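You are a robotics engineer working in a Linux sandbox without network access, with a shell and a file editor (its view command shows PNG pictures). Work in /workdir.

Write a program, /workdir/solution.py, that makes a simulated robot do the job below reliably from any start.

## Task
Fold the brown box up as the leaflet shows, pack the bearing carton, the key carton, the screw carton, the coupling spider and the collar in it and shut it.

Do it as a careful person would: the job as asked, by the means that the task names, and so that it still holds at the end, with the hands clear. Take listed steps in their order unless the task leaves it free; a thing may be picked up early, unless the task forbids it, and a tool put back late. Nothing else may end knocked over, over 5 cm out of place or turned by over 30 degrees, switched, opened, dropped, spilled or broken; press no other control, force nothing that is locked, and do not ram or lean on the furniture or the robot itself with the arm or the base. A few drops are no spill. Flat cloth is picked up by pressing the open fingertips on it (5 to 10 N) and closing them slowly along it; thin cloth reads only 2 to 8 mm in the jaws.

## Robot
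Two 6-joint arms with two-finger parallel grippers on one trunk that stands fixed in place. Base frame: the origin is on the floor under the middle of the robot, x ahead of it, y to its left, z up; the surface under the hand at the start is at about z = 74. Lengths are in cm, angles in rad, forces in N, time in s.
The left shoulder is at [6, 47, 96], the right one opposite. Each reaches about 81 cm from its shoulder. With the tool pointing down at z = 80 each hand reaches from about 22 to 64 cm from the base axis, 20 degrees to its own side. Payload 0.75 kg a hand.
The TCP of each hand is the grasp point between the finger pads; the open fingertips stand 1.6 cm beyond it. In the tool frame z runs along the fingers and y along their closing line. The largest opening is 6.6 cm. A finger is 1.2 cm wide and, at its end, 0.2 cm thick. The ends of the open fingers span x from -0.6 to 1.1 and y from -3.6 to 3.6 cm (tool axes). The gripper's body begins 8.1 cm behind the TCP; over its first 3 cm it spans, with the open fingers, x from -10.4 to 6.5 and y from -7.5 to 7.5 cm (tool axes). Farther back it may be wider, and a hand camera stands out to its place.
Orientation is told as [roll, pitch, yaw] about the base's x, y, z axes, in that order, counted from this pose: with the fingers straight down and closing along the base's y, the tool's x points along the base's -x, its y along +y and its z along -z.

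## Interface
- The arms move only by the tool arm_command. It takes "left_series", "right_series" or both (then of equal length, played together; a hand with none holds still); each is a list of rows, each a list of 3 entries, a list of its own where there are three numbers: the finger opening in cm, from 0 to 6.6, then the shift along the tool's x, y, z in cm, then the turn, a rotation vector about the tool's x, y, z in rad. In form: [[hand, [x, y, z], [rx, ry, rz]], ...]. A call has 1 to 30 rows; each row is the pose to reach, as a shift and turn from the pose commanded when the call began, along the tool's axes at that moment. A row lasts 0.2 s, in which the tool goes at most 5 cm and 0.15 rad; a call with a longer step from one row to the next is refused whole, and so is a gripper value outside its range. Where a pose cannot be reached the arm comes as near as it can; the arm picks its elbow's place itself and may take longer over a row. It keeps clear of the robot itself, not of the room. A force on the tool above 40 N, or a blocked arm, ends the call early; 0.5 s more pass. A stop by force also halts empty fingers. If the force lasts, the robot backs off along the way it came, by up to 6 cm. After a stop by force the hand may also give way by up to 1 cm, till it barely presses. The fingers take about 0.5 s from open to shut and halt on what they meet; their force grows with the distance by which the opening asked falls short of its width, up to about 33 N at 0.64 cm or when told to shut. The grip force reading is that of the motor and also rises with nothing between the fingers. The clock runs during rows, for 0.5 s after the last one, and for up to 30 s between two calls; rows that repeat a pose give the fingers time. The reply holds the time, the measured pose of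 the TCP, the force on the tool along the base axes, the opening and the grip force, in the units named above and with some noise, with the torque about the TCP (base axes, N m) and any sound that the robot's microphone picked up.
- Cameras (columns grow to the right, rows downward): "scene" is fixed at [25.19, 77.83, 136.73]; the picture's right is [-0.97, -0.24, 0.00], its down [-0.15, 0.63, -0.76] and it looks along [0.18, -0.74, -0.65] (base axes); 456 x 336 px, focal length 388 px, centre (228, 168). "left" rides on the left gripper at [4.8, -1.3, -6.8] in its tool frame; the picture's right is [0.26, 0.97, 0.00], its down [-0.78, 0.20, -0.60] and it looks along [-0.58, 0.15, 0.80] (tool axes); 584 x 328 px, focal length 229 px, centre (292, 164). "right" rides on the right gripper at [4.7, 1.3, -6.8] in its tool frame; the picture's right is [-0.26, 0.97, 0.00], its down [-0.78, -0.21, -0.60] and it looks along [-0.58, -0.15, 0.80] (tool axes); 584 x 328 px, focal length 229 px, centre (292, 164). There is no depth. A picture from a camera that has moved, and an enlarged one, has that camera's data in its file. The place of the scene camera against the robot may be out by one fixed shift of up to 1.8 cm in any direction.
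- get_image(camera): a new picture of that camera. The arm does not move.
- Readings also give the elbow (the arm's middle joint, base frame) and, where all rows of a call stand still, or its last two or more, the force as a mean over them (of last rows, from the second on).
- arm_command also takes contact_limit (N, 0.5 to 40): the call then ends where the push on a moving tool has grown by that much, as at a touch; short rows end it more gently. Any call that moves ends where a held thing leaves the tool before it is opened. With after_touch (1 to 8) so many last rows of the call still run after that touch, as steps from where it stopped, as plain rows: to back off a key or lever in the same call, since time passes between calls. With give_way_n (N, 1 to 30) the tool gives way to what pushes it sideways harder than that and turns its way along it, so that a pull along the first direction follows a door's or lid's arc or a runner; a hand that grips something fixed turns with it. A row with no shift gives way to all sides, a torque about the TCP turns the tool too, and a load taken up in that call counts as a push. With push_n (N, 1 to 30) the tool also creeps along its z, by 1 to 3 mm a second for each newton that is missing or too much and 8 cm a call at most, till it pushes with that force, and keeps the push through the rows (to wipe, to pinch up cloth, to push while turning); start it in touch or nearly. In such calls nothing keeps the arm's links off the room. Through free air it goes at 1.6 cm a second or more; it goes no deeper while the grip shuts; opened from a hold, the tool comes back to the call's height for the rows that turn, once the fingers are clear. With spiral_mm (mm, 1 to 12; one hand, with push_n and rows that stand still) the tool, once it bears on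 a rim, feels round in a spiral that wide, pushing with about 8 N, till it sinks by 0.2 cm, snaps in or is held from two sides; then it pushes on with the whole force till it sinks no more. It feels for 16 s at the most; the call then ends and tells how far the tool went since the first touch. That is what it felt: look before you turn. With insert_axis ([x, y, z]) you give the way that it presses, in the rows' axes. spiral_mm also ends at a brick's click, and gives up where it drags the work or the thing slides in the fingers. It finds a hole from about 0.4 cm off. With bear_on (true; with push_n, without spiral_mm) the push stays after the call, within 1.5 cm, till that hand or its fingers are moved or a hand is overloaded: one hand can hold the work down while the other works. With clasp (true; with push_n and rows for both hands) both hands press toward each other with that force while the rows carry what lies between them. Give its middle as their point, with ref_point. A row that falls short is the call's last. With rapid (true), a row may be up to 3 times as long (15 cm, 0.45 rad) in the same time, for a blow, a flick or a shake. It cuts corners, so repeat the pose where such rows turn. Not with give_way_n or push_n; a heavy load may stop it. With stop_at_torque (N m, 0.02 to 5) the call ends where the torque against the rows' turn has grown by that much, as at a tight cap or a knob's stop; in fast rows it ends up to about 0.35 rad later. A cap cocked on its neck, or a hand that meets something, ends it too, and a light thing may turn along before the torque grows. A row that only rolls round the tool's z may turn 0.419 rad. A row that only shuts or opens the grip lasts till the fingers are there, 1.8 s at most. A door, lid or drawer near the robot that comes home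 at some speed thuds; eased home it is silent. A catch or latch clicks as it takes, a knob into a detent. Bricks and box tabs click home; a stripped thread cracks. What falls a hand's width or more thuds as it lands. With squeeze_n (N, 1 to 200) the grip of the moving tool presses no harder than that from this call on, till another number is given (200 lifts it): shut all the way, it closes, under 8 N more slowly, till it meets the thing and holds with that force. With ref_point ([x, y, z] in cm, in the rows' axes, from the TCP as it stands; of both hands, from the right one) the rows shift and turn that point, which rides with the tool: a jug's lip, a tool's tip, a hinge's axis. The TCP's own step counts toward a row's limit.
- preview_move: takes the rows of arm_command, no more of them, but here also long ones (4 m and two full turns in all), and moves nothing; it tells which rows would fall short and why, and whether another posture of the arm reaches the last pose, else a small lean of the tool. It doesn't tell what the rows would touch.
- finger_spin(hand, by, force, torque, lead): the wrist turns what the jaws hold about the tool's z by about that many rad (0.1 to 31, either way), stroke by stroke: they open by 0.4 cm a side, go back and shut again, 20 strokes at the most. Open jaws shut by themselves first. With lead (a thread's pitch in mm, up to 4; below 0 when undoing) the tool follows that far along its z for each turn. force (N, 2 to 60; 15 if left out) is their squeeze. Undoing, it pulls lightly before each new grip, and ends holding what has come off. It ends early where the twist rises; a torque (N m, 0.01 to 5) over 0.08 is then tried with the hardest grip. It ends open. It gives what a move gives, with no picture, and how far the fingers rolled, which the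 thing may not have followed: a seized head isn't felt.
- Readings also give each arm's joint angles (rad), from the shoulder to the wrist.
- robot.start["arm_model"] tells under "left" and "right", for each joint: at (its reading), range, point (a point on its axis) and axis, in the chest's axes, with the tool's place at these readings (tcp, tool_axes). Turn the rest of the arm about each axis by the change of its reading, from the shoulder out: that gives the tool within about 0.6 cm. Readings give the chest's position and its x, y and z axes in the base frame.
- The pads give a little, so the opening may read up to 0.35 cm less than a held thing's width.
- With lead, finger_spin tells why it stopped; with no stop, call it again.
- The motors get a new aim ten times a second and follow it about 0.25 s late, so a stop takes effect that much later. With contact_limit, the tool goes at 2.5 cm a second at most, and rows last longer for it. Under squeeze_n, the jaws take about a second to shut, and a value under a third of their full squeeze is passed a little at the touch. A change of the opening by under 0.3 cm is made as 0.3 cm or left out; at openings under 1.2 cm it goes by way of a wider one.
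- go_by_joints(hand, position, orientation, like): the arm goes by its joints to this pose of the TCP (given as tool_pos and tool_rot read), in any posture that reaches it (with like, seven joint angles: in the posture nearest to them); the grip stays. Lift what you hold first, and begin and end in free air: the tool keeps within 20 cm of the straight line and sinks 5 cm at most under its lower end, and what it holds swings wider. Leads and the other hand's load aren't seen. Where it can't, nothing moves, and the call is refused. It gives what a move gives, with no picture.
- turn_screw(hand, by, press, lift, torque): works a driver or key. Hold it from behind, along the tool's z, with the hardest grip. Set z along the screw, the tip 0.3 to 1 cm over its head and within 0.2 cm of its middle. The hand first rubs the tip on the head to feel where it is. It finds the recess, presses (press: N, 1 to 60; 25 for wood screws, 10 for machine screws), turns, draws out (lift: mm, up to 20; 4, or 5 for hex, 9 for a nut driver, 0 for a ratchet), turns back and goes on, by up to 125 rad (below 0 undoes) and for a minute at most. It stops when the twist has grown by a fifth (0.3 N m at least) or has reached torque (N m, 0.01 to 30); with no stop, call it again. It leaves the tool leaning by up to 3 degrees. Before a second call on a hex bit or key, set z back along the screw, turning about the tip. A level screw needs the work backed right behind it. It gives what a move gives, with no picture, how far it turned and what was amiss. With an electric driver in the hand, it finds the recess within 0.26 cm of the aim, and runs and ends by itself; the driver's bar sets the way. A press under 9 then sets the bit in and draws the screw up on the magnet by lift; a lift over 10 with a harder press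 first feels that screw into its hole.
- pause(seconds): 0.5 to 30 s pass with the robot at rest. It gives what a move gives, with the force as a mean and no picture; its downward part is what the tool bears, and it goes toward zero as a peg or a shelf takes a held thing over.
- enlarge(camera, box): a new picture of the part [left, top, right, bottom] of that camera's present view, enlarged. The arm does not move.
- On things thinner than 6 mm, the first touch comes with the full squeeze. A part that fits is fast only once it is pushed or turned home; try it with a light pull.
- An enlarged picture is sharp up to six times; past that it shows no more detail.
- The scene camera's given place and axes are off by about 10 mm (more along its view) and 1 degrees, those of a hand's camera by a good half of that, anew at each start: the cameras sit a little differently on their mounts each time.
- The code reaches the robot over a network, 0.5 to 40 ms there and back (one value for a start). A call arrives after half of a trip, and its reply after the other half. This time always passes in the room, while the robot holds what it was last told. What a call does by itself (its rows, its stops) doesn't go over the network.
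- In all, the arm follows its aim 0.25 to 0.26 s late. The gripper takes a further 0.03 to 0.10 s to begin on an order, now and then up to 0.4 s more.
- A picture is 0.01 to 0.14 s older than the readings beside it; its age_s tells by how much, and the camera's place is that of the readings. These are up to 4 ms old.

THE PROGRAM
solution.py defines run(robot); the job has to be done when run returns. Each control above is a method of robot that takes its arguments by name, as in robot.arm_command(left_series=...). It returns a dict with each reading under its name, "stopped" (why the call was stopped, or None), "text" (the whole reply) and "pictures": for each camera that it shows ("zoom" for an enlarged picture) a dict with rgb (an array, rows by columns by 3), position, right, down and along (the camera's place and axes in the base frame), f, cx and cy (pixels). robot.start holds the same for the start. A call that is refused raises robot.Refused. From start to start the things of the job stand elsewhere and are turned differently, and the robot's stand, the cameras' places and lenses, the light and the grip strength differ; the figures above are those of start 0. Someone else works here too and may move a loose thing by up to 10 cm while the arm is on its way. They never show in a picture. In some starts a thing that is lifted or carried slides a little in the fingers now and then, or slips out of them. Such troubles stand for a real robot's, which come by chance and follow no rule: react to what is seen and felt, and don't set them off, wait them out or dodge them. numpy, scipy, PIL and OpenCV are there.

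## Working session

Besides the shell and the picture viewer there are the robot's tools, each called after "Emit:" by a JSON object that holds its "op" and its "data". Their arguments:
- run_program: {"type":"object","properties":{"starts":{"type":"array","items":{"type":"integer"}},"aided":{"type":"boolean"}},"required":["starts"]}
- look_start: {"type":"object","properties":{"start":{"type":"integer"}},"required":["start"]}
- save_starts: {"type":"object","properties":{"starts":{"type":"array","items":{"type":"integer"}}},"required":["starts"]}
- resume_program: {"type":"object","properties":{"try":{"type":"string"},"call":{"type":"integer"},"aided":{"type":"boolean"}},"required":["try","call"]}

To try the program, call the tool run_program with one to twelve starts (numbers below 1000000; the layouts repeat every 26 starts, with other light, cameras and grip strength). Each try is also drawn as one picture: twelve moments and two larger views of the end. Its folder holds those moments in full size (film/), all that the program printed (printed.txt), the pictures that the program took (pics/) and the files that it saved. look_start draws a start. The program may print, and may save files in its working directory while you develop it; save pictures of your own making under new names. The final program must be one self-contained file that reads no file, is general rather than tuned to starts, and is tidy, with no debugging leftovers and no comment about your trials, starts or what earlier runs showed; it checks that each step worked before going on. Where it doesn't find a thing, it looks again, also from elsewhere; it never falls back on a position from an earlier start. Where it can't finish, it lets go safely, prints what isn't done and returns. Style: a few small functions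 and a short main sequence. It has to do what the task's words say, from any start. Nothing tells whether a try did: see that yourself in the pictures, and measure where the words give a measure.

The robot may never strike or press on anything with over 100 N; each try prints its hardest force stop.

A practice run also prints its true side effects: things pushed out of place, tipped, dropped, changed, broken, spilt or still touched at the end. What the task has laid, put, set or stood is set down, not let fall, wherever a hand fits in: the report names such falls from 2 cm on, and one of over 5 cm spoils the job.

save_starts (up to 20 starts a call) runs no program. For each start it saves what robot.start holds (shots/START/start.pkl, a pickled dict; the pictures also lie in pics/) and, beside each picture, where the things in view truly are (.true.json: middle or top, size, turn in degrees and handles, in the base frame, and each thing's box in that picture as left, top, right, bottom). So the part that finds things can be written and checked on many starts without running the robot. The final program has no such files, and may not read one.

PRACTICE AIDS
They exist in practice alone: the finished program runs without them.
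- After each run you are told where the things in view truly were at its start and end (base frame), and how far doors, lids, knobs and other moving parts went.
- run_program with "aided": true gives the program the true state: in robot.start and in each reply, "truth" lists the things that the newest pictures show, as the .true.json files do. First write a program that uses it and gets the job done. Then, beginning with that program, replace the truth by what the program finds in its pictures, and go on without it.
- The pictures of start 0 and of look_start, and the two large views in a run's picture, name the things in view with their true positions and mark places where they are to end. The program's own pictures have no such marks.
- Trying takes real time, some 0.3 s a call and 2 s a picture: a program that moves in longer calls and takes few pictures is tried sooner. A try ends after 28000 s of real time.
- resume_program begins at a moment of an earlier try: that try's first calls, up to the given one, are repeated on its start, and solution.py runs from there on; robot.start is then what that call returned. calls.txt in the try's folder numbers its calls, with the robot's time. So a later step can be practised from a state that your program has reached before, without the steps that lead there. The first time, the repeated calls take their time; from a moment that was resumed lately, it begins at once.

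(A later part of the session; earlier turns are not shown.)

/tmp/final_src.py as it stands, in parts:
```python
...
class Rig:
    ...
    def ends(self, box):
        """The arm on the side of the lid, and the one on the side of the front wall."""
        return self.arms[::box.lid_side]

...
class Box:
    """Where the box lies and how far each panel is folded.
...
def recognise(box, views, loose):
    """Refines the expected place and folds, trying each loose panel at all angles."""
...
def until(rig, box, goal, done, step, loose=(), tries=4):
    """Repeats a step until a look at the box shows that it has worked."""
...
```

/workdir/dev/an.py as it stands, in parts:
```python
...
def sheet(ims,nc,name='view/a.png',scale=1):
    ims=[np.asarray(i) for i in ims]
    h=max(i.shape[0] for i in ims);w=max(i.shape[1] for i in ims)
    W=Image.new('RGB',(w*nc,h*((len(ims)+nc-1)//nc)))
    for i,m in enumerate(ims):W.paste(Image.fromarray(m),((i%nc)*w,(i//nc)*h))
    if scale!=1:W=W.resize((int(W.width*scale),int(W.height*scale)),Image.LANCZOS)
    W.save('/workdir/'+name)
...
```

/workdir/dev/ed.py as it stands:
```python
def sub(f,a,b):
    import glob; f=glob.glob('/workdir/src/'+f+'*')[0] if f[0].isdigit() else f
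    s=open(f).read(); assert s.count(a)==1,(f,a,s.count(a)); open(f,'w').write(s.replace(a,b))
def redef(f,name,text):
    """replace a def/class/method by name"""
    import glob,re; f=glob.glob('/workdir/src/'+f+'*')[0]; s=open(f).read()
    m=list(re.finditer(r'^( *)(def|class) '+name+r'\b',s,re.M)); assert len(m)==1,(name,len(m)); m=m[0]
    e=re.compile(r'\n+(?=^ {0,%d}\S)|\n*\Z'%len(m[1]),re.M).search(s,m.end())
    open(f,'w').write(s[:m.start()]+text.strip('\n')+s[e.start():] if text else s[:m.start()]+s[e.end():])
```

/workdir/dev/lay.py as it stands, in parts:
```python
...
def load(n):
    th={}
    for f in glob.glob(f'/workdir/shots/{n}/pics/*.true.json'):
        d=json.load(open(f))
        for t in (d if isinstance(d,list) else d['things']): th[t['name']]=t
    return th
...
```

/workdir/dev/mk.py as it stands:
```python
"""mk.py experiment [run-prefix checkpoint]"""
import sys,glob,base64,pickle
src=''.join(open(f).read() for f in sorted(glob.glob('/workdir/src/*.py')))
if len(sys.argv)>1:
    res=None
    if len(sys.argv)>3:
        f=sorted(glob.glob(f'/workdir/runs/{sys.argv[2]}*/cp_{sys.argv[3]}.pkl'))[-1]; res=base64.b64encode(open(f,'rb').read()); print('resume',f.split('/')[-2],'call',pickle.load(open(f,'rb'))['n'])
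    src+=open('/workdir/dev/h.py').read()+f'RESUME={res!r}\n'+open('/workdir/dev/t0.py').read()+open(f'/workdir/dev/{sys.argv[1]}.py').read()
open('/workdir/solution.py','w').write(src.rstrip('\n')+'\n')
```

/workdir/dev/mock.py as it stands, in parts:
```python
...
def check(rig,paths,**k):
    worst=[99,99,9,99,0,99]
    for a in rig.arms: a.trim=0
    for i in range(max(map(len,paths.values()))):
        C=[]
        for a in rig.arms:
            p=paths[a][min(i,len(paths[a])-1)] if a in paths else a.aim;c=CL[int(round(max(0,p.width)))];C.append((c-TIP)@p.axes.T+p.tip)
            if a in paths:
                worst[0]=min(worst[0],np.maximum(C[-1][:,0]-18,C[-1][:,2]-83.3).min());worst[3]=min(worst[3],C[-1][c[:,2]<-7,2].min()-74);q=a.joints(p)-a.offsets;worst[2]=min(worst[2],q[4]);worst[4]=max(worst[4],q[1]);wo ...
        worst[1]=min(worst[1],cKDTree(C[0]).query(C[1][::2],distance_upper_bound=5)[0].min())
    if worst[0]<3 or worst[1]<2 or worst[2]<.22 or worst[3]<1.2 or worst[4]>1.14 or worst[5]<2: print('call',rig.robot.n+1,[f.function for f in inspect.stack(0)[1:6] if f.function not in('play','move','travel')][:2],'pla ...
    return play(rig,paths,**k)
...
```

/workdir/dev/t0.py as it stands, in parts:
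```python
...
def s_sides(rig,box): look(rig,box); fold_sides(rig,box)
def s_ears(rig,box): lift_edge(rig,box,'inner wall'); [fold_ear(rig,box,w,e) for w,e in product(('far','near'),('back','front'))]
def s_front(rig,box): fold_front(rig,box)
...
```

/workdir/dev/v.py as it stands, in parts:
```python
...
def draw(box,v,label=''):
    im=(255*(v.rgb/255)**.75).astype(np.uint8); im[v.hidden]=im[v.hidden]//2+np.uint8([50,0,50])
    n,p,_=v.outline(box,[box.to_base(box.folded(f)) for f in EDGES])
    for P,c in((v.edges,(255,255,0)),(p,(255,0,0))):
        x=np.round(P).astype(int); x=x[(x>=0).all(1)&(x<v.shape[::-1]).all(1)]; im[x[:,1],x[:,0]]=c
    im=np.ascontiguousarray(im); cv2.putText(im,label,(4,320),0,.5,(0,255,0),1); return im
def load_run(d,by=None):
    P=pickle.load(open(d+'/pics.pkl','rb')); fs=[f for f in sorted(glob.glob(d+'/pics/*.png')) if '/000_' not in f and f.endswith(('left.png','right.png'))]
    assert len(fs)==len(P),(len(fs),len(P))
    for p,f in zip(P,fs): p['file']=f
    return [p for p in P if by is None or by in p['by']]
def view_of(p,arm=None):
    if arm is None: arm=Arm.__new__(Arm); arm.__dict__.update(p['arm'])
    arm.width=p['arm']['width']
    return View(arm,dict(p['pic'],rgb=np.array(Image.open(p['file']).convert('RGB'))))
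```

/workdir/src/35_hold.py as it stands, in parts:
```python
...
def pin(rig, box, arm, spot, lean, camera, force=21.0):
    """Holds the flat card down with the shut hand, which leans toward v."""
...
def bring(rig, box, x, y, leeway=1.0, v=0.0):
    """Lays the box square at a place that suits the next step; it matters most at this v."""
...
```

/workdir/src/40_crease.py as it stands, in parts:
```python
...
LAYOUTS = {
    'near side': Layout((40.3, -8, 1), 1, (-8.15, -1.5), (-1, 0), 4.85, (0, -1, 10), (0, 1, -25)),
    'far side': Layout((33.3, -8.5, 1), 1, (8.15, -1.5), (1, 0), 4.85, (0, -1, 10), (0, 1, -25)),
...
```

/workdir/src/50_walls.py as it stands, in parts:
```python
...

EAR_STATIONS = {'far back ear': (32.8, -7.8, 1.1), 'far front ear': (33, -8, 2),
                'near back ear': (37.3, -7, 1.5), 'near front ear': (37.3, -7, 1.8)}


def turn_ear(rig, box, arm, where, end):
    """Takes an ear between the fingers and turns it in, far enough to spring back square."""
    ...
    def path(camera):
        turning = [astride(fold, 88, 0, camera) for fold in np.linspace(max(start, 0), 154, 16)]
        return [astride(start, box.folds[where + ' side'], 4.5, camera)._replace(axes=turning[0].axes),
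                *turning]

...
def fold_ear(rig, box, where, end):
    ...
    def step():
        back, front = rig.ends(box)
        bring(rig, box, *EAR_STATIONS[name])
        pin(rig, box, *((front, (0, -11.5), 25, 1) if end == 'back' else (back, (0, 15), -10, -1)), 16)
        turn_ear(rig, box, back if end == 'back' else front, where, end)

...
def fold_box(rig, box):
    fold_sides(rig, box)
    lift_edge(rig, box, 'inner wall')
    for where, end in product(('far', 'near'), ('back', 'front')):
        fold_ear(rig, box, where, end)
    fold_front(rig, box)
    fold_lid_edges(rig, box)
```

```bash
cd /workdir && cat dev/lay.py; python - <<'EOF'
import sys; sys.path.insert(0,'dev')
from lay import load
names=set()
for n in range(26):
    th=load(n); b=th['brown box']
    P=[k for k in th if not k.startswith('brown box')]
    names|=set(P)
    print(n,'box',b['centre'][:2],b['yaw'],'|',' '.join(f"{k[:2]}({th[k]['centre'][0]:.0f},{th[k]['centre'][1]:.0f})" for k in P if 'centre' in th[k]))
print(names)
th=load(0)
for k in th:
    if not k.startswith('brown box'): print(th[k])
EOF
```

```text
import sys,json,glob; sys.path.insert(0,'/workdir/dev')
from an import *
def load(n):
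    th={}
    for f in glob.glob(f'/workdir/shots/{n}/pics/*.true.json'):
        d=json.load(open(f))
        for t in (d if isinstance(d,list) else d['things']): th[t['name']]=t
    return th
COL={'bearing carton':(0,60,220),'key carton':(0,150,0),'screw carton':(240,120,0),'coupling spider':(220,0,0),'collar':(0,0,0)}
if __name__=='__main__':
  ims=[]
  for n in range(26):
    th=load(n);im=np.full((130,220,3),255,np.uint8);k=2
    px=lambda P:np.round(np.c_[(55-np.array(P)[:,1])*k,(78-np.array(P)[:,0])*k]*8).astype(np.int32)
    b=th['brown box'];R=rv([0,0,np.radians(b['yaw'])])[:2,:2]
    cv2.fillPoly(im,[px(OUT@R.T+b['centre'][:2])],(200,170,120),cv2.LINE_AA,3)
    cv2.polylines(im,[px(OUT+[37.5,-10])],True,(120,120,120),1,cv2.LINE_AA,3)
    for s in(1,-1):
        a=np.linspace(0,6.3,90);cv2.polylines(im,[px(np.c_[6+60*np.cos(a),47*s+60*np.sin(a)])],False,(180,200,255),1,cv2.LINE_AA,3)
    for name,c in COL.items():
        if name not in th: print(n,'no',name);continue
        t=th[name];R=rv([0,0,np.radians(t['yaw'])])[:2,:2];cv2.fillPoly(im,[px(np.array([[1,1],[1,-1],[-1,-1],[-1,1]])*t['size'][:2]/2@R.T+t['centre'][:2])],c,cv2.LINE_AA,3)
    cv2.line(im,(0,116),(220,116),(0,0,0));cv2.rectangle(im,(0,0),(219,129),(0,0,0));cv2.putText(im,str(n),(3,14),0,.5,(0,0,0));ims.append(im)
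  sheet(ims,6)
0 box [36.3, 5.6] 20.0 | be(54,32) ke(58,22) sc(57,12) co(56,-10) co(60,5)
1 box [37.5, 1.2] -2.0 | be(60,28) ke(56,20) sc(58,10) co(54,-16) ye(30,52) sc(60,-64)
2 box [34.4, -11.4] 13.0 | be(55,11) ke(57,-2) sc(59,21) co(55,-15) co(61,-22)
3 box [34.3, 1.8] 24.0 | be(56,26) ke(57,3) sc(58,-4) co(52,-24) co(56,-15)
4 box [39.3, -7.5] 14.0 | be(51,17) ke(61,-8) sc(56,6) co(60,-20) co(60,-31) ye(30,32)
5 box [35.7, -12.9] 28.0 | be(56,22) ke(59,-2) sc(61,-21) co(49,13) co(60,-13)
6 box [42.2, -0.7] 3.0 | be(62,16) ke(60,5) sc(61,-9) co(67,-26) co(60,-18) bu(35,76) sp(42,62) st(35,60) ce(46,74)
7 box [34.0, 5.6] 11.0 | be(52,30) ke(59,6) sc(58,17) co(48,-14) co(57,-8)
8 box [35.0, -2.5] 22.0 | be(57,23) ke(58,11) sc(55,-2) co(53,-18) co(57,-12)
9 box [35.6, 10.2] 10.0 | be(61,35) ke(54,24) sc(58,11) co(59,4) co(53,-10)
10 box [32.4, -3.9] 12.0 | be(56,14) ke(50,28) sc(59,-2) co(50,-1) co(58,-25)
11 box [34.2, 8.4] -11.0 | be(56,26) ke(57,18) sc(67,-12) co(56,9) co(55,-6)
12 box [32.3, 9.3] -16.0 | be(60,41) ke(54,28) sc(64,11) co(46,-10) co(58,2)
13 box [36.4, -6.8] 21.0 | be(56,-1) ke(50,17) sc(62,-10) co(55,-23) co(58,-37) ye(30,32)
14 box [33.2, -3.2] -14.0 | be(58,25) ke(62,8) sc(60,-20) co(55,11) co(51,-26) ye(30,42)
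15 box [36.3, 6.8] -7.0 | be(59,24) ke(60,14) sc(55,8) co(58,1) co(59,-11)
16 box [39.5, -15.6] -17.0 | be(60,21) ke(58,12) sc(61,4) co(60,-14) co(55,-25)
17 box [34.8, 2.0] 2.0 | be(60,17) ke(54,9) sc(57,-1) co(59,-12) co(58,-25)
18 box [39.3, -13.1] 16.0 | be(56,22) ke(61,5) sc(56,-9) co(60,-27) co(59,-19)
19 box [36.0, -11.9] 9.0 | be(50,28) ke(56,-4) sc(55,5) co(56,-18) co(54,-26)
20 box [39.0, -7.5] 168.0 | be(53,26) ke(57,8) sc(59,-3) co(57,-14) co(67,-24) ye(30,42)
21 box [33.5, -8.6] -12.0 | be(56,28) ke(56,6) sc(59,-10) co(56,-17) co(59,-24)
22 box [35.2, 4.2] 28.0 | be(60,23) ke(55,9) sc(56,-0) co(55,-10) co(57,-18) ye(30,42) sm(45,41) ke(30,42)
23 box [32.2, 2.0] -9.0 | be(60,18) ke(59,31) sc(57,10) co(48,-7) co(57,1)
24 box [35.1, 17.0] 29.0 | be(55,38) ke(57,26) sc(56,10) co(59,-10) co(59,-1)
25 box [38.2, -9.8] 14.0 | be(59,-1) ke(58,7) sc(46,29) co(60,-12) co(59,-23)
{'collar', 'yellow hex key', 'key carton', 'bearing carton', 'scrap tray', 'small drill bush', 'screw carton', 'centre locator', 'bush plate', 'coupling spider', 'star knob', 'key block', 'spacer sleeve'}
{'name': 'bearing carton', 'centre': [54.1, 31.9, 74.9], 'size': [5.2, 5.2, 1.8], 'yaw': 115.0, 'tilt': 0, 'foot_top_z': [74.0, 75.8], 'box': [290, 128, 325, 163]}
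{'name': 'key carton', 'centre': [57.5, 21.7, 74.9], 'size': [5.6, 3.6, 1.8], 'yaw': -161.0, 'tilt': 0, 'foot_top_z': [74.0, 75.8], 'box': [228, 132, 257, 166]}
{'name': 'screw carton', 'centre': [57.4, 11.8, 75.0], 'size': [5.0, 4.0, 2.0], 'yaw': -88.0, 'tilt': 0, 'foot_top_z': [74.0, 76.0]}
{'name': 'coupling spider', 'centre': [56.2, -9.9, 74.8], 'size': [4.4, 3.9, 1.6], 'yaw': -112.0, 'tilt': 0, 'foot_top_z': [74.0, 75.6], 'box': [0, 75, 42, 110]}
{'name': 'collar', 'centre': [60.3, 4.9, 74.8], 'size': [4.0, 4.0, 1.6], 'yaw': 147.0, 'tilt': 0, 'foot_top_z': [74.0, 75.6]}
```

```bash
cd /workdir && cat > /tmp/e.py <<'EOF'
import sys; sys.path.insert(0,'/workdir/dev')
from ed import *
sub('40',"(40.3, -8, 1)","(40.6, -8, 1)")
sub('50',"(0, -11.5), 25, 1)","(0, -11.5), 12, 1)")
sub('/workdir/dev/mock.py',"worst[0]<3","worst[0]<2.5")
EOF
python /tmp/e.py; sed -i '1i\\n' src/35_hold.py; head -4 src/35_hold.py;  python dev/mk.py t5 && (python dev/mock.py 17 | cut -c1-150 & python dev/mock.py 20 | cut -c1-150; wait)
```

```text
# ------------------------------------------------------------------------------------- holding

CHECKPOINT cal 81
CHECKPOINT sides 204
call 299 ['turn_ear', 'step'] platform 3.5 hands 1.4 q5 0.94 body z 11.7 q2 0.92 key 24.4
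call 301 ['turn_ear', 'step'] platform 5.1 hands 1.4 q5 1.11 body z 11.8 q2 0.92 key 25.0
CHECKPOINT ears 332
call 380 ['roll_front', 'step'] platform 11.6 hands 1.9 q5 1.29 body z 8.8 q2 0.96 key 26.5
call 381 ['roll_front', 'step'] platform 11.6 hands 2.0 q5 1.06 body z 8.4 q2 0.97 key 24.9
CHECKPOINT front 398
CHECKPOINT wings 556
CHECKPOINT cal 82
CHECKPOINT sides 204
call 299 ['turn_ear', 'step'] platform 3.7 hands 1.3 q5 0.94 body z 11.7 q2 0.93 key 20.8
call 301 ['turn_ear', 'step'] platform 5.3 hands 1.3 q5 1.11 body z 11.8 q2 0.93 key 28.7
CHECKPOINT ears 332
call 362 ['roll_front', 'step'] platform 12.9 hands 1.9 q5 1.08 body z 8.8 q2 0.75 key 42.1
CHECKPOINT front 380
CHECKPOINT wings 538
```

```bash
cd /workdir && cat > /tmp/e.py <<'EOF'
import sys; sys.path.insert(0,'/workdir/dev')
from ed import *
sub('50',"(back, (0, 15), -10, -1)","(back, (0, 15), -2, -1)")
EOF
python /tmp/e.py; python dev/mk.py t5 && (python dev/mock.py 17 31.5 | cut -c1-150 & python dev/mock.py 20 | cut -c1-150; wait)
```

```text
CHECKPOINT cal 82
call 91 ['land', 'drag'] platform 10.2 hands 99.0 q5 0.52 body z 9.5 q2 0.43 key 1.3
call 92 ['land', 'drag'] platform 10.2 hands 99.0 q5 0.48 body z 8.3 q2 0.47 key 1.2
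call 99 ['drag', 'until'] platform 9.9 hands 99.0 q5 0.48 body z 8.2 q2 0.73 key 1.1
CHECKPOINT sides 204
call 299 ['turn_ear', 'step'] platform 3.7 hands 1.3 q5 0.94 body z 11.7 q2 0.93 key 10.9
call 301 ['turn_ear', 'step'] platform 5.3 hands 1.3 q5 1.11 body z 11.8 q2 0.93 key 18.8
CHECKPOINT ears 332
call 362 ['roll_front', 'step'] platform 12.9 hands 1.9 q5 1.08 body z 8.8 q2 0.75 key 32.3
CHECKPOINT front 380
CHECKPOINT wings 538
CHECKPOINT cal 81
CHECKPOINT sides 204
call 299 ['turn_ear', 'step'] platform 3.5 hands 1.4 q5 0.94 body z 11.7 q2 0.92 key 24.4
call 301 ['turn_ear', 'step'] platform 5.1 hands 1.4 q5 1.11 body z 11.8 q2 0.92 key 25.0
CHECKPOINT ears 332
call 380 ['roll_front', 'step'] platform 11.6 hands 1.9 q5 1.29 body z 8.8 q2 0.96 key 26.5
call 381 ['roll_front', 'step'] platform 11.6 hands 2.0 q5 1.06 body z 8.4 q2 0.97 key 24.9
CHECKPOINT front 398
CHECKPOINT wings 556
```

```bash
cd /workdir && cat > /tmp/e.py <<'EOF'
import sys; sys.path.insert(0,'/workdir/dev')
from ed import *
sub('50',"""EAR_STATIONS = {'far back ear': (32.8, -7.8, 1.1), 'far front ear': (33, -8, 2),
                'near back ear': (37.3, -7, 1.5), 'near front ear': (37.3, -7, 1.8)}
""","""# For each ear: the box's place and leeway, and where and how the other hand holds it down.
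EARS = {
    'far back ear': ((32.8, -7.8, 1.1), ((0, -11.5), 15, 1)),
    'far front ear': ((33, -8, 2), ((0, 15), -10, -1)),
    'near back ear': ((37.3, -7, 1.5), ((0, -11.5), 25, 1)),
    'near front ear': ((37.3, -7, 1.8), ((0, 15), -10, -1)),
}
""")
redef('50','fold_ear','''
def fold_ear(rig, box, name):
    def step():
        (station, pinned), (where, end, _) = EARS[name], name.split()
        arm, other = rig.ends(box)[::1 if end == 'back' else -1]
        bring(rig, box, *station)
        pin(rig, box, other, *pinned, 16)
        turn_ear(rig, box, arm, where, end)

    until(rig, box, f'turn in the {name}', lambda: box.folds[name] > 55, step, (name,))
''')
sub('50',"""    for where, end in product(('far', 'near'), ('back', 'front')):
        fold_ear(rig, box, where, end)
""","""    for name in EARS:
        fold_ear(rig, box, name)
""")
sub('/workdir/dev/t0.py',"[fold_ear(rig,box,w,e) for w,e in product(('far','near'),('back','front'))]","[fold_ear(rig,box,w) for w in EARS]")
EOF
python /tmp/e.py; python dev/mk.py t5 && (python dev/mock.py 4 31.5 | cut -c1-150 & python dev/mock.py 20 | cut -c1-150; wait)
```

```text
CHECKPOINT cal 81
CHECKPOINT sides 203
CHECKPOINT ears 330
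call 360 ['roll_front', 'step'] platform 13.0 hands 2.0 q5 1.08 body z 8.8 q2 0.74 key 32.6
CHECKPOINT front 378
CHECKPOINT wings 536
CHECKPOINT cal 81
CHECKPOINT sides 204
CHECKPOINT ears 331
call 379 ['roll_front', 'step'] platform 11.6 hands 1.9 q5 1.29 body z 8.8 q2 0.96 key 26.5
call 380 ['roll_front', 'step'] platform 11.6 hands 2.0 q5 1.06 body z 8.4 q2 0.97 key 24.9
CHECKPOINT front 397
CHECKPOINT wings 555
```

Emit:
{"op": "run_program", "data": {"starts": [4,46,24], "aided": true}}

```text
start 4: the program ran to its end; ended at 1290 s after 676 calls; force stops 0; side effects: none; picture: runs/077_start4/film.png
truly, at the start (base frame, cm): brown box middle [39.3, -7.5, 74.1], turned 14.0 degrees; bearing carton middle [51.0, 17.0, 74.9], turned 77.0 degrees; brown box inside top [39.3, -7.4, 74.3], turned 14.0 degrees; key carton middle [61.3, -8.3, 74.9], turned -106.0 degrees; screw carton middle [55.6, 5.9, 75.0], turned -74.0 degrees; coupling spider middle [60.2, -20.5, 74.8], turned 64.0 degrees; collar middle [60.5, -30.6, 74.8], turned 117.0 degrees; yellow hex key middle [30.5, 31.5, 80.0], turned -90.0 degrees; brown box lid middle [33.9, 13.4, 74.1], turned to 0.0 degrees (shut 90.0, open 0.0); brown box left lid wing middle [24.6, 11.3, 74.1], turned to 0.0 degrees (shut 90.0, open 0.0); brown box back wall middle [36.6, 3.2, 74.1], turned to -0.0 degrees (shut 90.0, open 0.0); brown box lid flap middle [31.4, 23.2, 74.1], turned to 0.0 degrees (shut 90.0, open 0.0); brown box right lid wing middle [43.1, 16.1, 74.1], turned to 0.0 degrees (shut 90.0, open 0.0); brown box left back ear middle [26.4, 0.5, 74.1], turned to 0.0 degrees (shut 90.0, open 0.0); brown box left front ear middle [31.9, -21.1, 74.1], turned to -0.0 degrees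 (shut 90.0, open 0.0); brown box left side middle [29.1, -10.2, 74.1], turned to 0.0 degrees (shut 90.0, open 0.0)
truly, at the end (base frame, cm): brown box middle [38.8, -16.6, 74.2], turned 1.0 degrees; bearing carton middle [54.5, 16.9, 74.9], turned 94.0 degrees; brown box inside top [38.8, -16.5, 74.3], turned 1.0 degrees; key carton middle [61.3, -8.3, 74.9], turned -106.0 degrees; screw carton middle [55.9, 6.0, 75.0], turned -74.0 degrees; coupling spider middle [60.2, -20.5, 74.8], turned 64.0 degrees; collar middle [60.5, -30.6, 74.8], turned 117.0 degrees; brown box wall top middle [38.9, -25.0, 78.9], turned to 91.3 degrees (shut 90.0, open 0.0); brown box lid flap middle [38.2, 14.0, 75.9], turned to 63.1 degrees (shut 90.0, open 0.0); brown box front wall middle [38.9, -25.3, 76.6], turned to 89.4 degrees (shut 90.0, open 0.0); brown box inner wall middle [38.9, -24.6, 76.6], turned to 87.9 degrees (shut 90.0, open 0.0); brown box left lid wing middle [30.8, 5.2, 76.0], turned to 93.4 degrees (shut 90.0, open 0.0); brown box right lid wing middle [45.8, 5.4, 76.0], turned to 97.9 degrees (shut 90.0, open 0.0); yellow hex key middle [30.5, 31.5, 80.0], turned -90.0 degrees; brown box lid middle [38.4, 5.0, 74.1], turned to 0.0 degrees (shut 90.0, open 0.0); brown box left side middle [30.6, -16.8, 76.6], turned to 89.8 degrees (shut 90.0, open 0.0)
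truly, parts that move: brown box lid turns from 90 (shut) to 0 (open) degrees: 0 at the start, -0.5 to 1.7 on the way, 0 at the end; brown box left lid wing turns from 90 (shut) to 0 (open) degrees: 0 at the start, 0 to 156.8 on the way, 93.4 at the end; brown box back wall turns from 90 (shut) to 0 (open) degrees: -0 at the start, -1.6 to 0.6 on the way, -0 at the end; brown box lid flap turns from 90 (shut) to 0 (open) degrees: 0 at the start, 0 to 107.9 on the way, 63.1 at the end; brown box right lid wing turns from 90 (shut) to 0 (open) degrees: 0 at the start, 0 to 164.5 on the way, 97.9 at the end; brown box left back ear turns from 90 (shut) to 0 (open) degrees: 0 at the start, -57.2 to 2.6 on the way, -3.8 at the end; brown box left front ear turns from 90 (shut) to 0 (open) degrees: -0 at the start, -57.2 to 153.1 on the way, 89.6 at the end; brown box left side turns from 90 (shut) to 0 (open) degrees: 0 at the start, 0 to 154.2 on the way, 89.8 at the end

start 46: the program ran to its end; ended at 1271 s after 663 calls; force stops 0; side effects: none; picture: runs/077_start46/film.png
truly, at the start (base frame, cm): brown box middle [39.0, -7.4, 74.1], turned 168.0 degrees; bearing carton middle [53.0, 25.5, 74.9], turned 17.0 degrees; brown box inside top [38.9, -7.6, 74.3], turned 168.0 degrees; key carton middle [56.9, 7.5, 74.9], turned -79.0 degrees; screw carton middle [58.7, -2.7, 75.0], turned 160.0 degrees; coupling spider middle [57.1, -14.1, 74.8], turned 165.0 degrees; collar middle [66.9, -23.7, 74.8], turned 83.0 degrees; brown box right front ear middle [31.0, 5.8, 74.1], turned to -0.0 degrees (shut 90.0, open 0.0); brown box wall top middle [41.9, 6.1, 74.1], turned to 0.0 degrees (shut 90.0, open 0.0); brown box inner wall middle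 [42.4, 8.7, 74.1], turned to 0.0 degrees (shut 90.0, open 0.0); brown box front wall middle [41.3, 3.4, 74.1], turned to -0.0 degrees (shut 90.0, open 0.0); brown box right side middle [28.6, -5.2, 74.1], turned to -0.0 degrees (shut 90.0, open 0.0); brown box left front ear middle [51.6, 1.3, 74.1], turned to -0.0 degrees (shut 90.0, open 0.0); brown box back wall middle [36.7, -18.3, 74.1], turned to 0.0 degrees (shut 90.0, open 0.0); brown box right back ear middle [26.4, -16.0, 74.1], turned to 0.0 degrees (shut 90.0, open 0.0); brown box left side middle [49.3, -9.7, 74.1], turned to -0.0 degrees (shut 90.0, open 0.0)
truly, at the end (base frame, cm): brown box middle [39.0, 17.1, 74.2], turned -180.0 degrees; bearing carton middle [53.0, 25.6, 74.9], turned 16.0 degrees; brown box inside top [39.0, 16.9, 74.3], turned -180.0 degrees; key carton middle [57.1, 7.5, 74.9], turned -80.0 degrees; screw carton middle [58.7, -2.7, 75.0], turned 160.0 degrees; coupling spider middle [57.1, -14.1, 74.8], turned 165.0 degrees; collar middle [66.9, -23.7, 74.8], turned 83.0 degrees; yellow hex key middle [30.5, 41.5, 80.0], turned -90.0 degrees; brown box wall top middle [39.0, 25.4, 78.9], turned to 90.8 degrees (shut 90.0, open 0.0); brown box lid flap middle [39.3, -13.5, 75.9], turned to 64.8 degrees (shut 90.0, open 0.0); brown box front wall middle [39.0, 25.7, 76.6], turned to 89.4 degrees (shut 90.0, open 0.0); brown box inner wall middle [39.0, 25.0, 76.6], turned to 88.4 degrees (shut 90.0, open 0.0); small drill bush middle [39.8, 41.0, 75.7], turned -90.0 degrees; brown box right lid wing middle [31.6, -4.9, 76.0], turned to 92.8 degrees (shut 90.0, open 0.0); brown box left lid wing middle [46.6, -4.8, 76.0], turned to 99.9 degrees (shut 90.0, open 0.0); small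 drill bush middle [44.9, 41.0, 75.7], turned -90.0 degrees
truly, parts that move: brown box right front ear turns from 90 (shut) to 0 (open) degrees: -0 at the start, -59.8 to 153.3 on the way, 89.6 at the end; brown box wall top turns from 90 (shut) to 0 (open) degrees: 0 at the start, -0.1 to 97.4 on the way, 90.8 at the end; brown box inner wall turns from 90 (shut) to 0 (open) degrees: 0 at the start, -0.1 to 102.9 on the way, 88.4 at the end; brown box front wall turns from 90 (shut) to 0 (open) degrees: -0 at the start, -0.2 to 90.5 on the way, 89.4 at the end; brown box right side turns from 90 (shut) to 0 (open) degrees: -0 at the start, -0 to 155 on the way, 89.9 at the end; brown box left front ear turns from 90 (shut) to 0 (open) degrees: -0 at the start, -76.2 to 153.2 on the way, 89.6 at the end; brown box back wall turns from 90 (shut) to 0 (open) degrees: 0 at the start, -1.9 to 0.5 on the way, -0 at the end; brown box right back ear turns from 90 (shut) to 0 (open) degrees: 0 at the start, -59.8 to 154.4 on the way, 88.3 at the end

start 24: the program ran to its end; ended at 1333 s after 710 calls; force stops 0; side effects: none; picture: runs/077_start24/film.png
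truly, at the start (base frame, cm): brown box middle [35.1, 17.0, 74.1], turned 29.0 degrees; bearing carton middle [54.8, 37.6, 74.9], turned -75.0 degrees; brown box inside top [35.0, 17.1, 74.3], turned 29.0 degrees; key carton middle [56.8, 25.8, 74.9], turned 162.0 degrees; screw carton middle [55.7, 9.6, 75.0], turned -98.0 degrees; coupling spider middle [59.0, -10.5, 74.8], turned -61.0 degrees; collar middle [58.8, -1.3, 74.8], turned -35.0 degrees; brown box left front ear middle [31.4, 2.0, 74.1], turned to -0.0 degrees (shut 90.0, open 0.0); brown box inner wall middle [43.2, 2.6, 74.1], turned to 0.0 degrees (shut 90.0, open 0.0); brown box wall top middle [41.9, 5.0, 74.1], turned to -0.0 degrees (shut 90.0, open 0.0); brown box front wall middle [40.5, 7.3, 74.1], turned to -0.0 degrees (shut 90.0, open 0.0); brown box right back ear middle [38.8, 31.8, 74.1], turned to 0.0 degrees (shut 90.0, open 0.0); brown box left side middle [25.9, 11.8, 74.1], turned to 0.0 degrees (shut 90.0, open 0.0); brown box right side middle [44.3, 22.2, 74.1], turned to -0.0 degrees (shut 90.0, open 0.0); brown box back wall middle [29.6, 26.6, 74.1], turned to -0.0 degrees (shut 90.0, open 0.0); brown box right front ear middle [49.8, 12.4, 74.1], turned to -0.0 degrees (shut 90.0, open 0.0)
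truly, at the end (base frame, cm): brown box middle [39.0, -17.5, 74.2], turned -2.0 degrees; bearing carton middle [54.8, 37.6, 74.9], turned -75.0 degrees; brown box inside top [39.0, -17.4, 74.3], turned -2.0 degrees; key carton middle [56.8, 25.8, 74.9], turned 162.0 degrees; screw carton middle [55.7, 9.6, 75.0], turned -98.0 degrees; coupling spider middle [59.0, -10.5, 74.8], turned -61.0 degrees; collar middle [58.8, -1.3, 74.8], turned -35.0 degrees; brown box wall top middle [38.7, -25.9, 78.9], turned to 91.5 degrees (shut 90.0, open 0.0); brown box lid flap middle [40.0, 13.0, 75.9], turned to 64.8 degrees (shut 90.0, open 0.0); brown box front wall middle [38.7, -26.2, 76.6], turned to 89.4 degrees (shut 90.0, open 0.0); brown box inner wall middle [38.7, -25.5, 76.6], turned to 87.6 degrees (shut 90.0, open 0.0); brown box left lid wing middle [32.1, 4.6, 76.0], turned to 91.7 degrees (shut 90.0, open 0.0); brown box right lid wing middle [47.1, 4.1, 76.0], turned to 97.8 degrees (shut 90.0, open 0.0); brown box lid middle [39.7, 4.1, 74.1], turned to 0.0 degrees (shut 90.0, open 0.0); brown box left side middle [30.8, -17.3, 76.6], turned to 89.7 degrees (shut 90.0, open 0.0); brown box right side middle [47.1, -17.8, 76.6], turned to 89.9 degrees (shut 90.0, open 0.0)
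truly, parts that move: brown box left front ear turns from 90 (shut) to 0 (open) degrees: -0 at the start, -44.3 to 154.4 on the way, 89.6 at the end; brown box inner wall turns from 90 (shut) to 0 (open) degrees: 0 at the start, 0 to 108.6 on the way, 87.6 at the end; brown box wall top turns from 90 (shut) to 0 (open) degrees: -0 at the start, -0 to 97.4 on the way, 91.5 at the end; brown box front wall turns from 90 (shut) to 0 (open) degrees: -0 at the start, -0.3 to 90.6 on the way, 89.4 at the end; brown box right back ear turns from 90 (shut) to 0 (open) degrees: 0 at the start, -74.7 to 154.3 on the way, 88.7 at the end; brown box left side turns from 90 (shut) to 0 (open) degrees: 0 at the start, 0 to 150.7 on the way, 89.7 at the end; brown box right side turns from 90 (shut) to 0 (open) degrees: -0 at the start, -0 to 159.7 on the way, 89.9 at the end; brown box back wall turns from 90 (shut) to 0 (open) degrees: -0 at the start, -2.7 to 1 on the way, -0 at the end
```

```bash
cd /workdir; ./oo 077 . 120
```

```text
== runs/077_start24
168 LOOK 0.85 @ 34.7 17.1 30.3 err -0.36 0.12 1.39 trim 0.00 0.00
   glance r drag 0.95 250 d -0.25 0.03 0.24
187 LOOK 0.99 @ 41.0 -5.9 3.1 err 0.01 0.15 0.75 trim -0.03 -0.22
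   glance r drag 0.88 174 d -0.29 0.02 0.33
205 LOOK 0.86 @ 40.9 -7.7 -0.0 err 0.06 0.36 0.64 trim -0.12 -0.26
   glance r pinch_up 1.00 405 d -0.15 0.39 0.26
221 LOOK 0.98 @ 41.3 -7.8 0.4 err -0.01 0.22 1.11 ns 19/16? trim -0.12 -0.12
   glance l pin 0.63 179 d 0.22 0.03 0.27
   glance r swing_over 0.99 187 d -0.26 0.15 0.00
246 LOOK 0.97 @ 40.5 -6.8 0.0 err -0.00 0.17 0.69 ns 90/89? nfe -22/-21 nbe -21/-21? trim -0.12 -0.10
   glance r drag 0.89 180 d -0.36 0.08 0.28
264 LOOK 0.99 @ 34.8 -8.4 2.1 err -0.03 0.13 0.75 trim -0.12 -0.26
   glance r drag 0.78 179 d -0.32 0.16 0.24
282 LOOK 0.98 @ 33.8 -8.6 0.8 err -0.02 0.07 0.78 trim -0.10 -0.23
298 LOOK 0.99 @ 32.6 -8.8 0.9 err 0.04 0.11 0.93 fs 14/15? trim -0.10 -0.29
   glance r swing_over 0.46 261 d 0.00 0.00 0.00
323 LOOK 0.96 @ 31.8 -7.8 0.5 err 0.05 0.10 0.49 fs 94/94? ffe -43/-41 fbe -40/-41? trim -0.07 -0.26
   glance r pinch_up 0.94 133 d -0.28 0.05 0.42
339 LOOK 0.95 @ 31.7 -6.2 0.6 err -0.01 0.11 0.58 iw 15/16 trim -0.07 -0.18
   glance r drag 0.82 243 d -0.28 0.15 0.08
357 LOOK 0.98 @ 32.9 -7.7 -0.1 err 0.05 0.18 0.55 trim -0.08 -0.20
   glance l turn_ear 0.97 381 d 0.24 -0.01 -0.06
380 LOOK 0.98 @ 32.6 -7.9 -0.1 err 0.01 0.07 1.21 fbe 79/90? trim -0.08 -0.20
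   glance r turn_ear 0.92 455 d -0.29 -0.24 -0.09
403 LOOK 0.98 @ 32.5 -7.6 0.1 err 0.05 0.14 0.80 ffe 93/87 trim -0.13 -0.20
   glance r drag 0.74 148 d -0.24 0.09 -0.19
421 LOOK 0.96 @ 36.8 -7.1 -0.4 err 0.00 0.22 0.95 trim -0.11 -0.21
444 LOOK 0.98 @ 36.6 -7.3 -0.7 err -0.01 0.22 1.26 nbe 82/89? trim -0.11 -0.18
   glance r turn_ear 0.89 169 d -0.33 0.07 0.11
468 LOOK 0.98 @ 36.3 -6.7 -0.4 err -0.04 0.17 0.90 nfe 84/89 trim -0.15 -0.18
   glance r raise_front 0.99 270 d -0.38 -0.11 0.34
   glance r press_home 0.91 446 d 0.30 -0.03 0.26
518 LOOK 0.98 @ 36.4 -7.4 -0.3 err 0.05 0.34 1.02 fw 91/89 trim -0.12 -0.19
   glance l drag 0.83 511 d -0.29 0.39 -0.74
   glance r drag 0.87 194 d -0.02 -0.32 0.60
536 LOOK 1.00 @ 34.7 -8.1 0.7 err 0.09 0.26 1.37 trim -0.11 -0.24
552 LOOK 0.96 @ 33.7 -8.5 4.3 err 0.08 0.23 0.97 fwg -1/2 trim -0.08 -0.24
   glance r drag 0.74 237 d -0.36 0.25 0.04
570 LOOK 0.95 @ 34.2 -8.2 1.2 err 0.13 0.30 0.54 trim -0.10 -0.23
586 LOOK 0.97 @ 33.7 -8.4 3.8 err 0.05 0.25 1.16 fwg 17/19 trim -0.10 -0.23
611 LOOK 0.99 @ 33.2 -9.5 4.6 err 0.09 0.25 1.31 fwg 98/98 trim -0.05 -0.17
   glance r drag 0.94 213 d -0.34 0.24 0.08
629 LOOK 0.98 @ 39.7 -13.6 0.3 err 0.18 0.33 0.33 trim -0.10 -0.22
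645 LOOK 0.99 @ 40.2 -13.7 -2.2 err 0.18 0.28 0.46 nwg 17/17 trim -0.04 -0.22
   glance r pin 0.96 199 d 0.04 0.21 0.54
670 LOOK 0.97 @ 39.6 -14.6 -1.8 err 0.14 0.28 0.86 nwg 92/92 trim -0.07 -0.23
686 LOOK 0.98 @ 39.7 -16.6 -1.5 err 0.21 0.22 0.47 flap 16/17 trim -0.05 -0.23
   glance r pin 0.94 185 d 0.00 0.27 0.53
710 LOOK 0.97 @ 39.2 -17.4 -1.0 err 0.18 0.15 0.98 flap 65/65 trim -0.10 -0.20
== runs/077_start4
85 LOOK 1.00 @ 39.4 -7.8 14.4 err 0.09 -0.30 -0.32 trim 0.00 0.00
103 LOOK 1.00 @ 40.6 -8.3 2.4 err 0.05 -0.24 -0.28 trim -0.04 -0.06
   glance r pinch_up 1.00 377 d 0.02 0.30 -0.05
119 LOOK 0.97 @ 42.1 -8.1 6.0 err 0.06 -0.24 -0.63 ns 1/0? trim -0.04 0.09
137 LOOK 0.98 @ 41.3 -8.3 2.4 err 0.04 -0.22 -0.23 trim -0.04 -0.06
   glance r pinch_up 0.99 381 d -0.00 0.29 -0.02
153 LOOK 0.96 @ 42.6 -8.2 5.5 err 0.01 -0.24 0.15 ns 18/16? trim -0.04 0.08
   glance l pin 0.73 149 d 0.22 0.11 0.14
178 LOOK 0.97 @ 41.8 -7.2 5.4 err 0.03 -0.21 0.05 ns 91/91? nfe -31/-30 nbe 4/-30? trim -0.09 0.08
196 LOOK 0.94 @ 35.1 -8.2 3.9 err 0.04 -0.28 -0.04 trim -0.03 -0.08
214 LOOK 0.96 @ 34.0 -8.5 1.7 err 0.07 -0.21 -0.29 trim -0.06 -0.05
   glance r pinch_up 0.99 276 d 0.04 0.21 0.10
230 LOOK 0.99 @ 32.8 -8.7 2.9 err 0.02 -0.24 -0.46 fs 17/17? trim -0.06 -0.01
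   glance l pin 0.43 146 d 0.00 0.00 0.00
255 LOOK 0.98 @ 32.0 -7.8 2.1 err -0.01 -0.26 0.17 fs 95/94? ffe -42/-41 fbe -41/-41? trim -0.15 0.01
271 LOOK 0.94 @ 31.8 -6.1 2.0 err 0.01 -0.21 -0.03 iw 16/16 trim -0.15 -0.01
289 LOOK 0.94 @ 32.8 -7.7 -0.1 err 0.08 -0.26 -0.73 trim -0.04 -0.02
312 LOOK 0.95 @ 32.5 -7.8 0.3 err 0.09 -0.27 -0.41 fbe 81/89? trim -0.04 0.01
   glance l pin 0.83 261 d -0.05 0.20 -0.07
335 LOOK 0.95 @ 32.5 -7.4 0.9 err 0.07 -0.18 -0.43 ffe 91/89 trim -0.11 0.01
353 LOOK 0.96 @ 36.9 -7.0 -0.4 err 0.04 -0.24 0.28 trim -0.06 -0.01
376 LOOK 0.95 @ 37.0 -7.5 -1.0 err 0.01 -0.25 -0.35 nbe 78/-3? trim -0.06 0.01
400 LOOK 0.96 @ 36.8 -7.0 -0.8 err 0.05 -0.25 0.24 nfe 84/88 trim -0.09 0.01
   glance r raise_front 0.99 234 d -0.11 -0.30 0.22
   glance r press_home 0.89 444 d 0.25 0.23 -0.21
448 LOOK 0.97 @ 36.4 -6.4 -0.9 err 0.10 -0.10 -0.26 fw 91/89 trim -0.11 -0.02
466 LOOK 0.96 @ 34.5 -7.6 0.4 err 0.05 -0.10 0.35 trim -0.02 -0.02
482 LOOK 0.98 @ 33.8 -7.8 3.3 err 0.11 -0.16 -0.63 fwg 5/6? trim 0.01 -0.02
500 LOOK 0.98 @ 34.1 -8.1 0.7 err 0.12 -0.06 -0.64 trim -0.06 -0.01
516 LOOK 0.99 @ 33.6 -8.3 3.8 err 0.07 -0.08 -0.22 fwg 20/22? trim 0.02 -0.01
   glance r pin 0.85 142 d -0.08 0.21 0.16
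541 LOOK 0.98 @ 33.1 -9.1 4.5 err 0.03 -0.13 -0.18 fwg 99/98 trim 0.07 0.12
559 LOOK 0.98 @ 39.5 -13.0 1.1 err 0.04 -0.21 -0.22 trim -0.06 -0.00
577 LOOK 0.97 @ 40.2 -13.7 0.2 err -0.01 -0.20 0.24 trim -0.07 -0.05
593 LOOK 0.94 @ 40.8 -13.8 -3.1 err 0.07 -0.15 -0.48 nwg 18/17 trim -0.07 -0.05
618 LOOK 0.94 @ 40.1 -14.6 -2.6 err 0.05 -0.14 -0.63 nwg 93/94 trim -0.06 0.03
636 LOOK 0.94 @ 39.3 -14.0 -0.0 err -0.00 -0.18 -0.01 trim -0.07 -0.04
652 LOOK 0.94 @ 39.4 -16.0 0.2 err 0.03 -0.14 -0.48 flap 16/17 trim 0.04 -0.04
676 LOOK 0.96 @ 38.8 -16.8 0.8 err -0.03 -0.20 0.18 flap 65/63 trim -0.03 0.06
== runs/077_start46
85 LOOK 1.00 @ 38.6 -7.5 -12.4 err -0.41 -0.14 -0.32 trim 0.00 0.00
104 LOOK 0.99 @ 41.2 6.8 -1.7 err -0.37 -0.11 -0.39 trim -0.09 -0.13
   glance l drag 0.97 180 d -0.24 0.06 -0.24
122 LOOK 0.99 @ 40.7 7.8 0.0 err -0.35 -0.08 -0.62 trim -0.11 -0.11
   glance l pinch_up 0.99 413 d -0.07 -0.27 -0.02
138 LOOK 0.99 @ 41.4 7.9 -0.4 err -0.35 -0.03 -0.43 ns 16/16? trim -0.01 -0.11
163 LOOK 0.98 @ 40.5 6.8 -0.2 err -0.38 -0.10 -0.24 ns 92/92? nfe -32/-32 nbe -31/-32? trim -0.00 -0.06
   glance l drag 0.99 197 d -0.21 0.10 -0.21
181 LOOK 0.99 @ 34.4 8.3 -1.0 err -0.40 -0.09 -0.34 trim -0.09 -0.13
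   glance l drag 0.99 190 d -0.24 -0.02 -0.24
199 LOOK 0.99 @ 33.6 8.4 -0.5 err -0.34 -0.03 0.16 trim -0.09 -0.11
215 LOOK 0.98 @ 32.5 8.1 1.3 err -0.34 -0.00 -0.03 fs 13/14? trim -0.09 -0.11
   glance l swing_over 0.82 244 d -0.22 0.06 -0.29
240 LOOK 0.97 @ 31.6 7.0 2.1 err -0.40 -0.02 -0.59 fs 95/95? ffe -44/-43 fbe -42/-43? trim -0.05 0.00
   glance l drag 1.00 243 d -0.26 -0.02 -0.19
258 LOOK 0.99 @ 33.8 7.7 1.1 err -0.36 -0.05 -0.18 trim -0.08 -0.10
   glance l pinch_up 0.98 168 d -0.25 0.11 -0.12
274 LOOK 0.98 @ 33.7 5.8 1.5 err -0.34 -0.03 -0.44 iw 16/16 trim -0.05 -0.10
   glance l drag 0.98 250 d -0.25 0.03 -0.20
292 LOOK 0.99 @ 32.9 7.5 0.5 err -0.36 -0.07 -0.21 trim -0.09 -0.12
   glance r turn_ear 0.99 351 d 0.27 -0.03 -0.11
315 LOOK 0.99 @ 32.7 7.7 0.2 err -0.32 -0.07 -0.48 fbe 78/88? trim -0.08 -0.12
338 LOOK 0.99 @ 32.5 7.3 -0.3 err -0.38 -0.09 -0.28 ffe 91/88 trim -0.08 -0.11
356 LOOK 0.98 @ 37.0 7.0 0.4 err -0.30 -0.11 -0.22 trim -0.09 -0.11
379 LOOK 1.00 @ 36.8 7.1 0.8 err -0.38 -0.06 0.16 nbe 77/89? trim -0.04 -0.11
   glance l turn_ear 0.95 189 d -0.32 -0.03 0.20
403 LOOK 0.98 @ 36.5 6.7 0.6 err -0.38 -0.11 -0.04 nfe 85/88 trim -0.04 -0.12
   glance l drag 0.91 158 d -0.23 0.07 -0.30
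421 LOOK 0.99 @ 36.4 -1.4 -1.0 err -0.46 -0.09 -0.38 trim -0.10 -0.13
   glance l raise_front 0.98 272 d -0.21 0.15 -0.05
   glance l press_home 0.88 477 d 0.15 -0.34 0.24
469 LOOK 0.99 @ 35.9 -2.2 -1.0 err -0.31 -0.15 -0.32 fw 91/89 trim -0.09 -0.08
487 LOOK 0.99 @ 34.2 7.0 1.4 err -0.33 -0.14 0.05 trim -0.09 -0.13
505 LOOK 1.00 @ 33.5 7.0 -2.0 err -0.31 -0.21 0.02 fwg 4/6 trim -0.09 -0.09
521 LOOK 0.99 @ 32.8 7.1 -5.1 err -0.39 -0.17 -0.47 fwg 19/21 trim -0.09 -0.06
   glance l drag 0.94 244 d -0.25 -0.08 -0.07
539 LOOK 1.00 @ 33.9 7.9 -0.8 err -0.33 -0.19 -0.16 trim -0.08 -0.10
   glance l pin 0.96 178 d 0.02 -0.20 -0.32
564 LOOK 0.98 @ 33.3 8.9 -1.7 err -0.36 -0.19 -0.40 fwg 100/100 trim -0.04 -0.09
   glance l drag 0.94 211 d -0.24 -0.06 0.00
582 LOOK 0.97 @ 39.6 13.3 0.4 err -0.36 -0.23 -0.26 trim -0.09 -0.09
598 LOOK 0.98 @ 40.1 13.4 1.7 err -0.28 -0.22 -0.30 nwg 16/18? trim -0.09 -0.04
   glance r swing_over 0.99 146 d 0.28 0.04 0.10
623 LOOK 0.95 @ 39.4 14.4 1.2 err -0.35 -0.13 -0.76 nwg 93/93 trim -0.05 -0.01
   glance r pinch_up 0.70 169 d 0.15 0.11 -0.06
639 LOOK 0.96 @ 39.4 16.0 0.9 err -0.35 -0.17 -0.41 flap 16/17 trim -0.05 -0.07
   glance r swing_over 0.99 112 d 0.34 0.20 0.15
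663 LOOK 0.96 @ 38.7 16.9 0.2 err -0.26 -0.19 0.21 flap 65/65 trim -0.04 -0.10
```

```bash
cd /workdir && cat dev/an.py | grep -A14 "def sheet"; cat > /tmp/p.py <<'EOF'
import sys; sys.path.insert(0,'/workdir/dev')
from v import *
P=load_run('/workdir/runs/077_start4','look')
ims=[]
for n in (178,376):
    ps=[p for p in P if n-1<=p['n']<=n]
    b=Box(ps[0]['box'][0],ps[0]['box'][1]); b.folds.update(ps[0]['box'][2])
    vs=[view_of(p) for p in ps]
    loose=('near side','near front ear','near back ear') if n==178 else ('near back ear',)
    print(recognise(b,vs,loose),[b.folds[k] for k in loose])
    ims+=[draw(b,v,str(n)) for v in vs]
sheet(ims,2)
EOF
python /tmp/p.py; ls view
```

```text
def sheet(ims,nc,name='view/a.png',scale=1):
    ims=[np.asarray(i) for i in ims]
    h=max(i.shape[0] for i in ims);w=max(i.shape[1] for i in ims)
    W=Image.new('RGB',(w*nc,h*((len(ims)+nc-1)//nc)))
    for i,m in enumerate(ims):W.paste(Image.fromarray(m),((i%nc)*w,(i//nc)*h))
    if scale!=1:W=W.resize((int(W.width*scale),int(W.height*scale)),Image.LANCZOS)
    W.save('/workdir/'+name)
from scipy.optimize import least_squares
from scipy import ndimage as ndi
from scipy.spatial import cKDTree
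SLOT=[np.array([(2.63,-8.15),(2.63,-7.66),(6.36,-7.66),(6.36,-8.15)]),np.array([(-6.36,-8.15),(-6.36,-7.66),(-2.63,-7.66),(-2.63,-8.15)])]
def cardness(rgb):
    f=rgb.astype(np.float32);R,G,B=f[...,0],f[...,1],f[...,2]
    s=R+G+B+30
    m=((R-B)/s>.07)&((R-B)/s<.3)&((G-B)/(R-B+1e-3)>.4)&((G-B)/(R-B+1e-3)<.75)&(R>70)
0.9690880989180835 [np.float64(91.44563420413135), np.float64(-30.97903184111201), np.float64(4.194683538026204)]
0.9480701754385965 [np.float64(78.31290870449232)]
a.png
sc0.png
sc1.png
sc2.png
```

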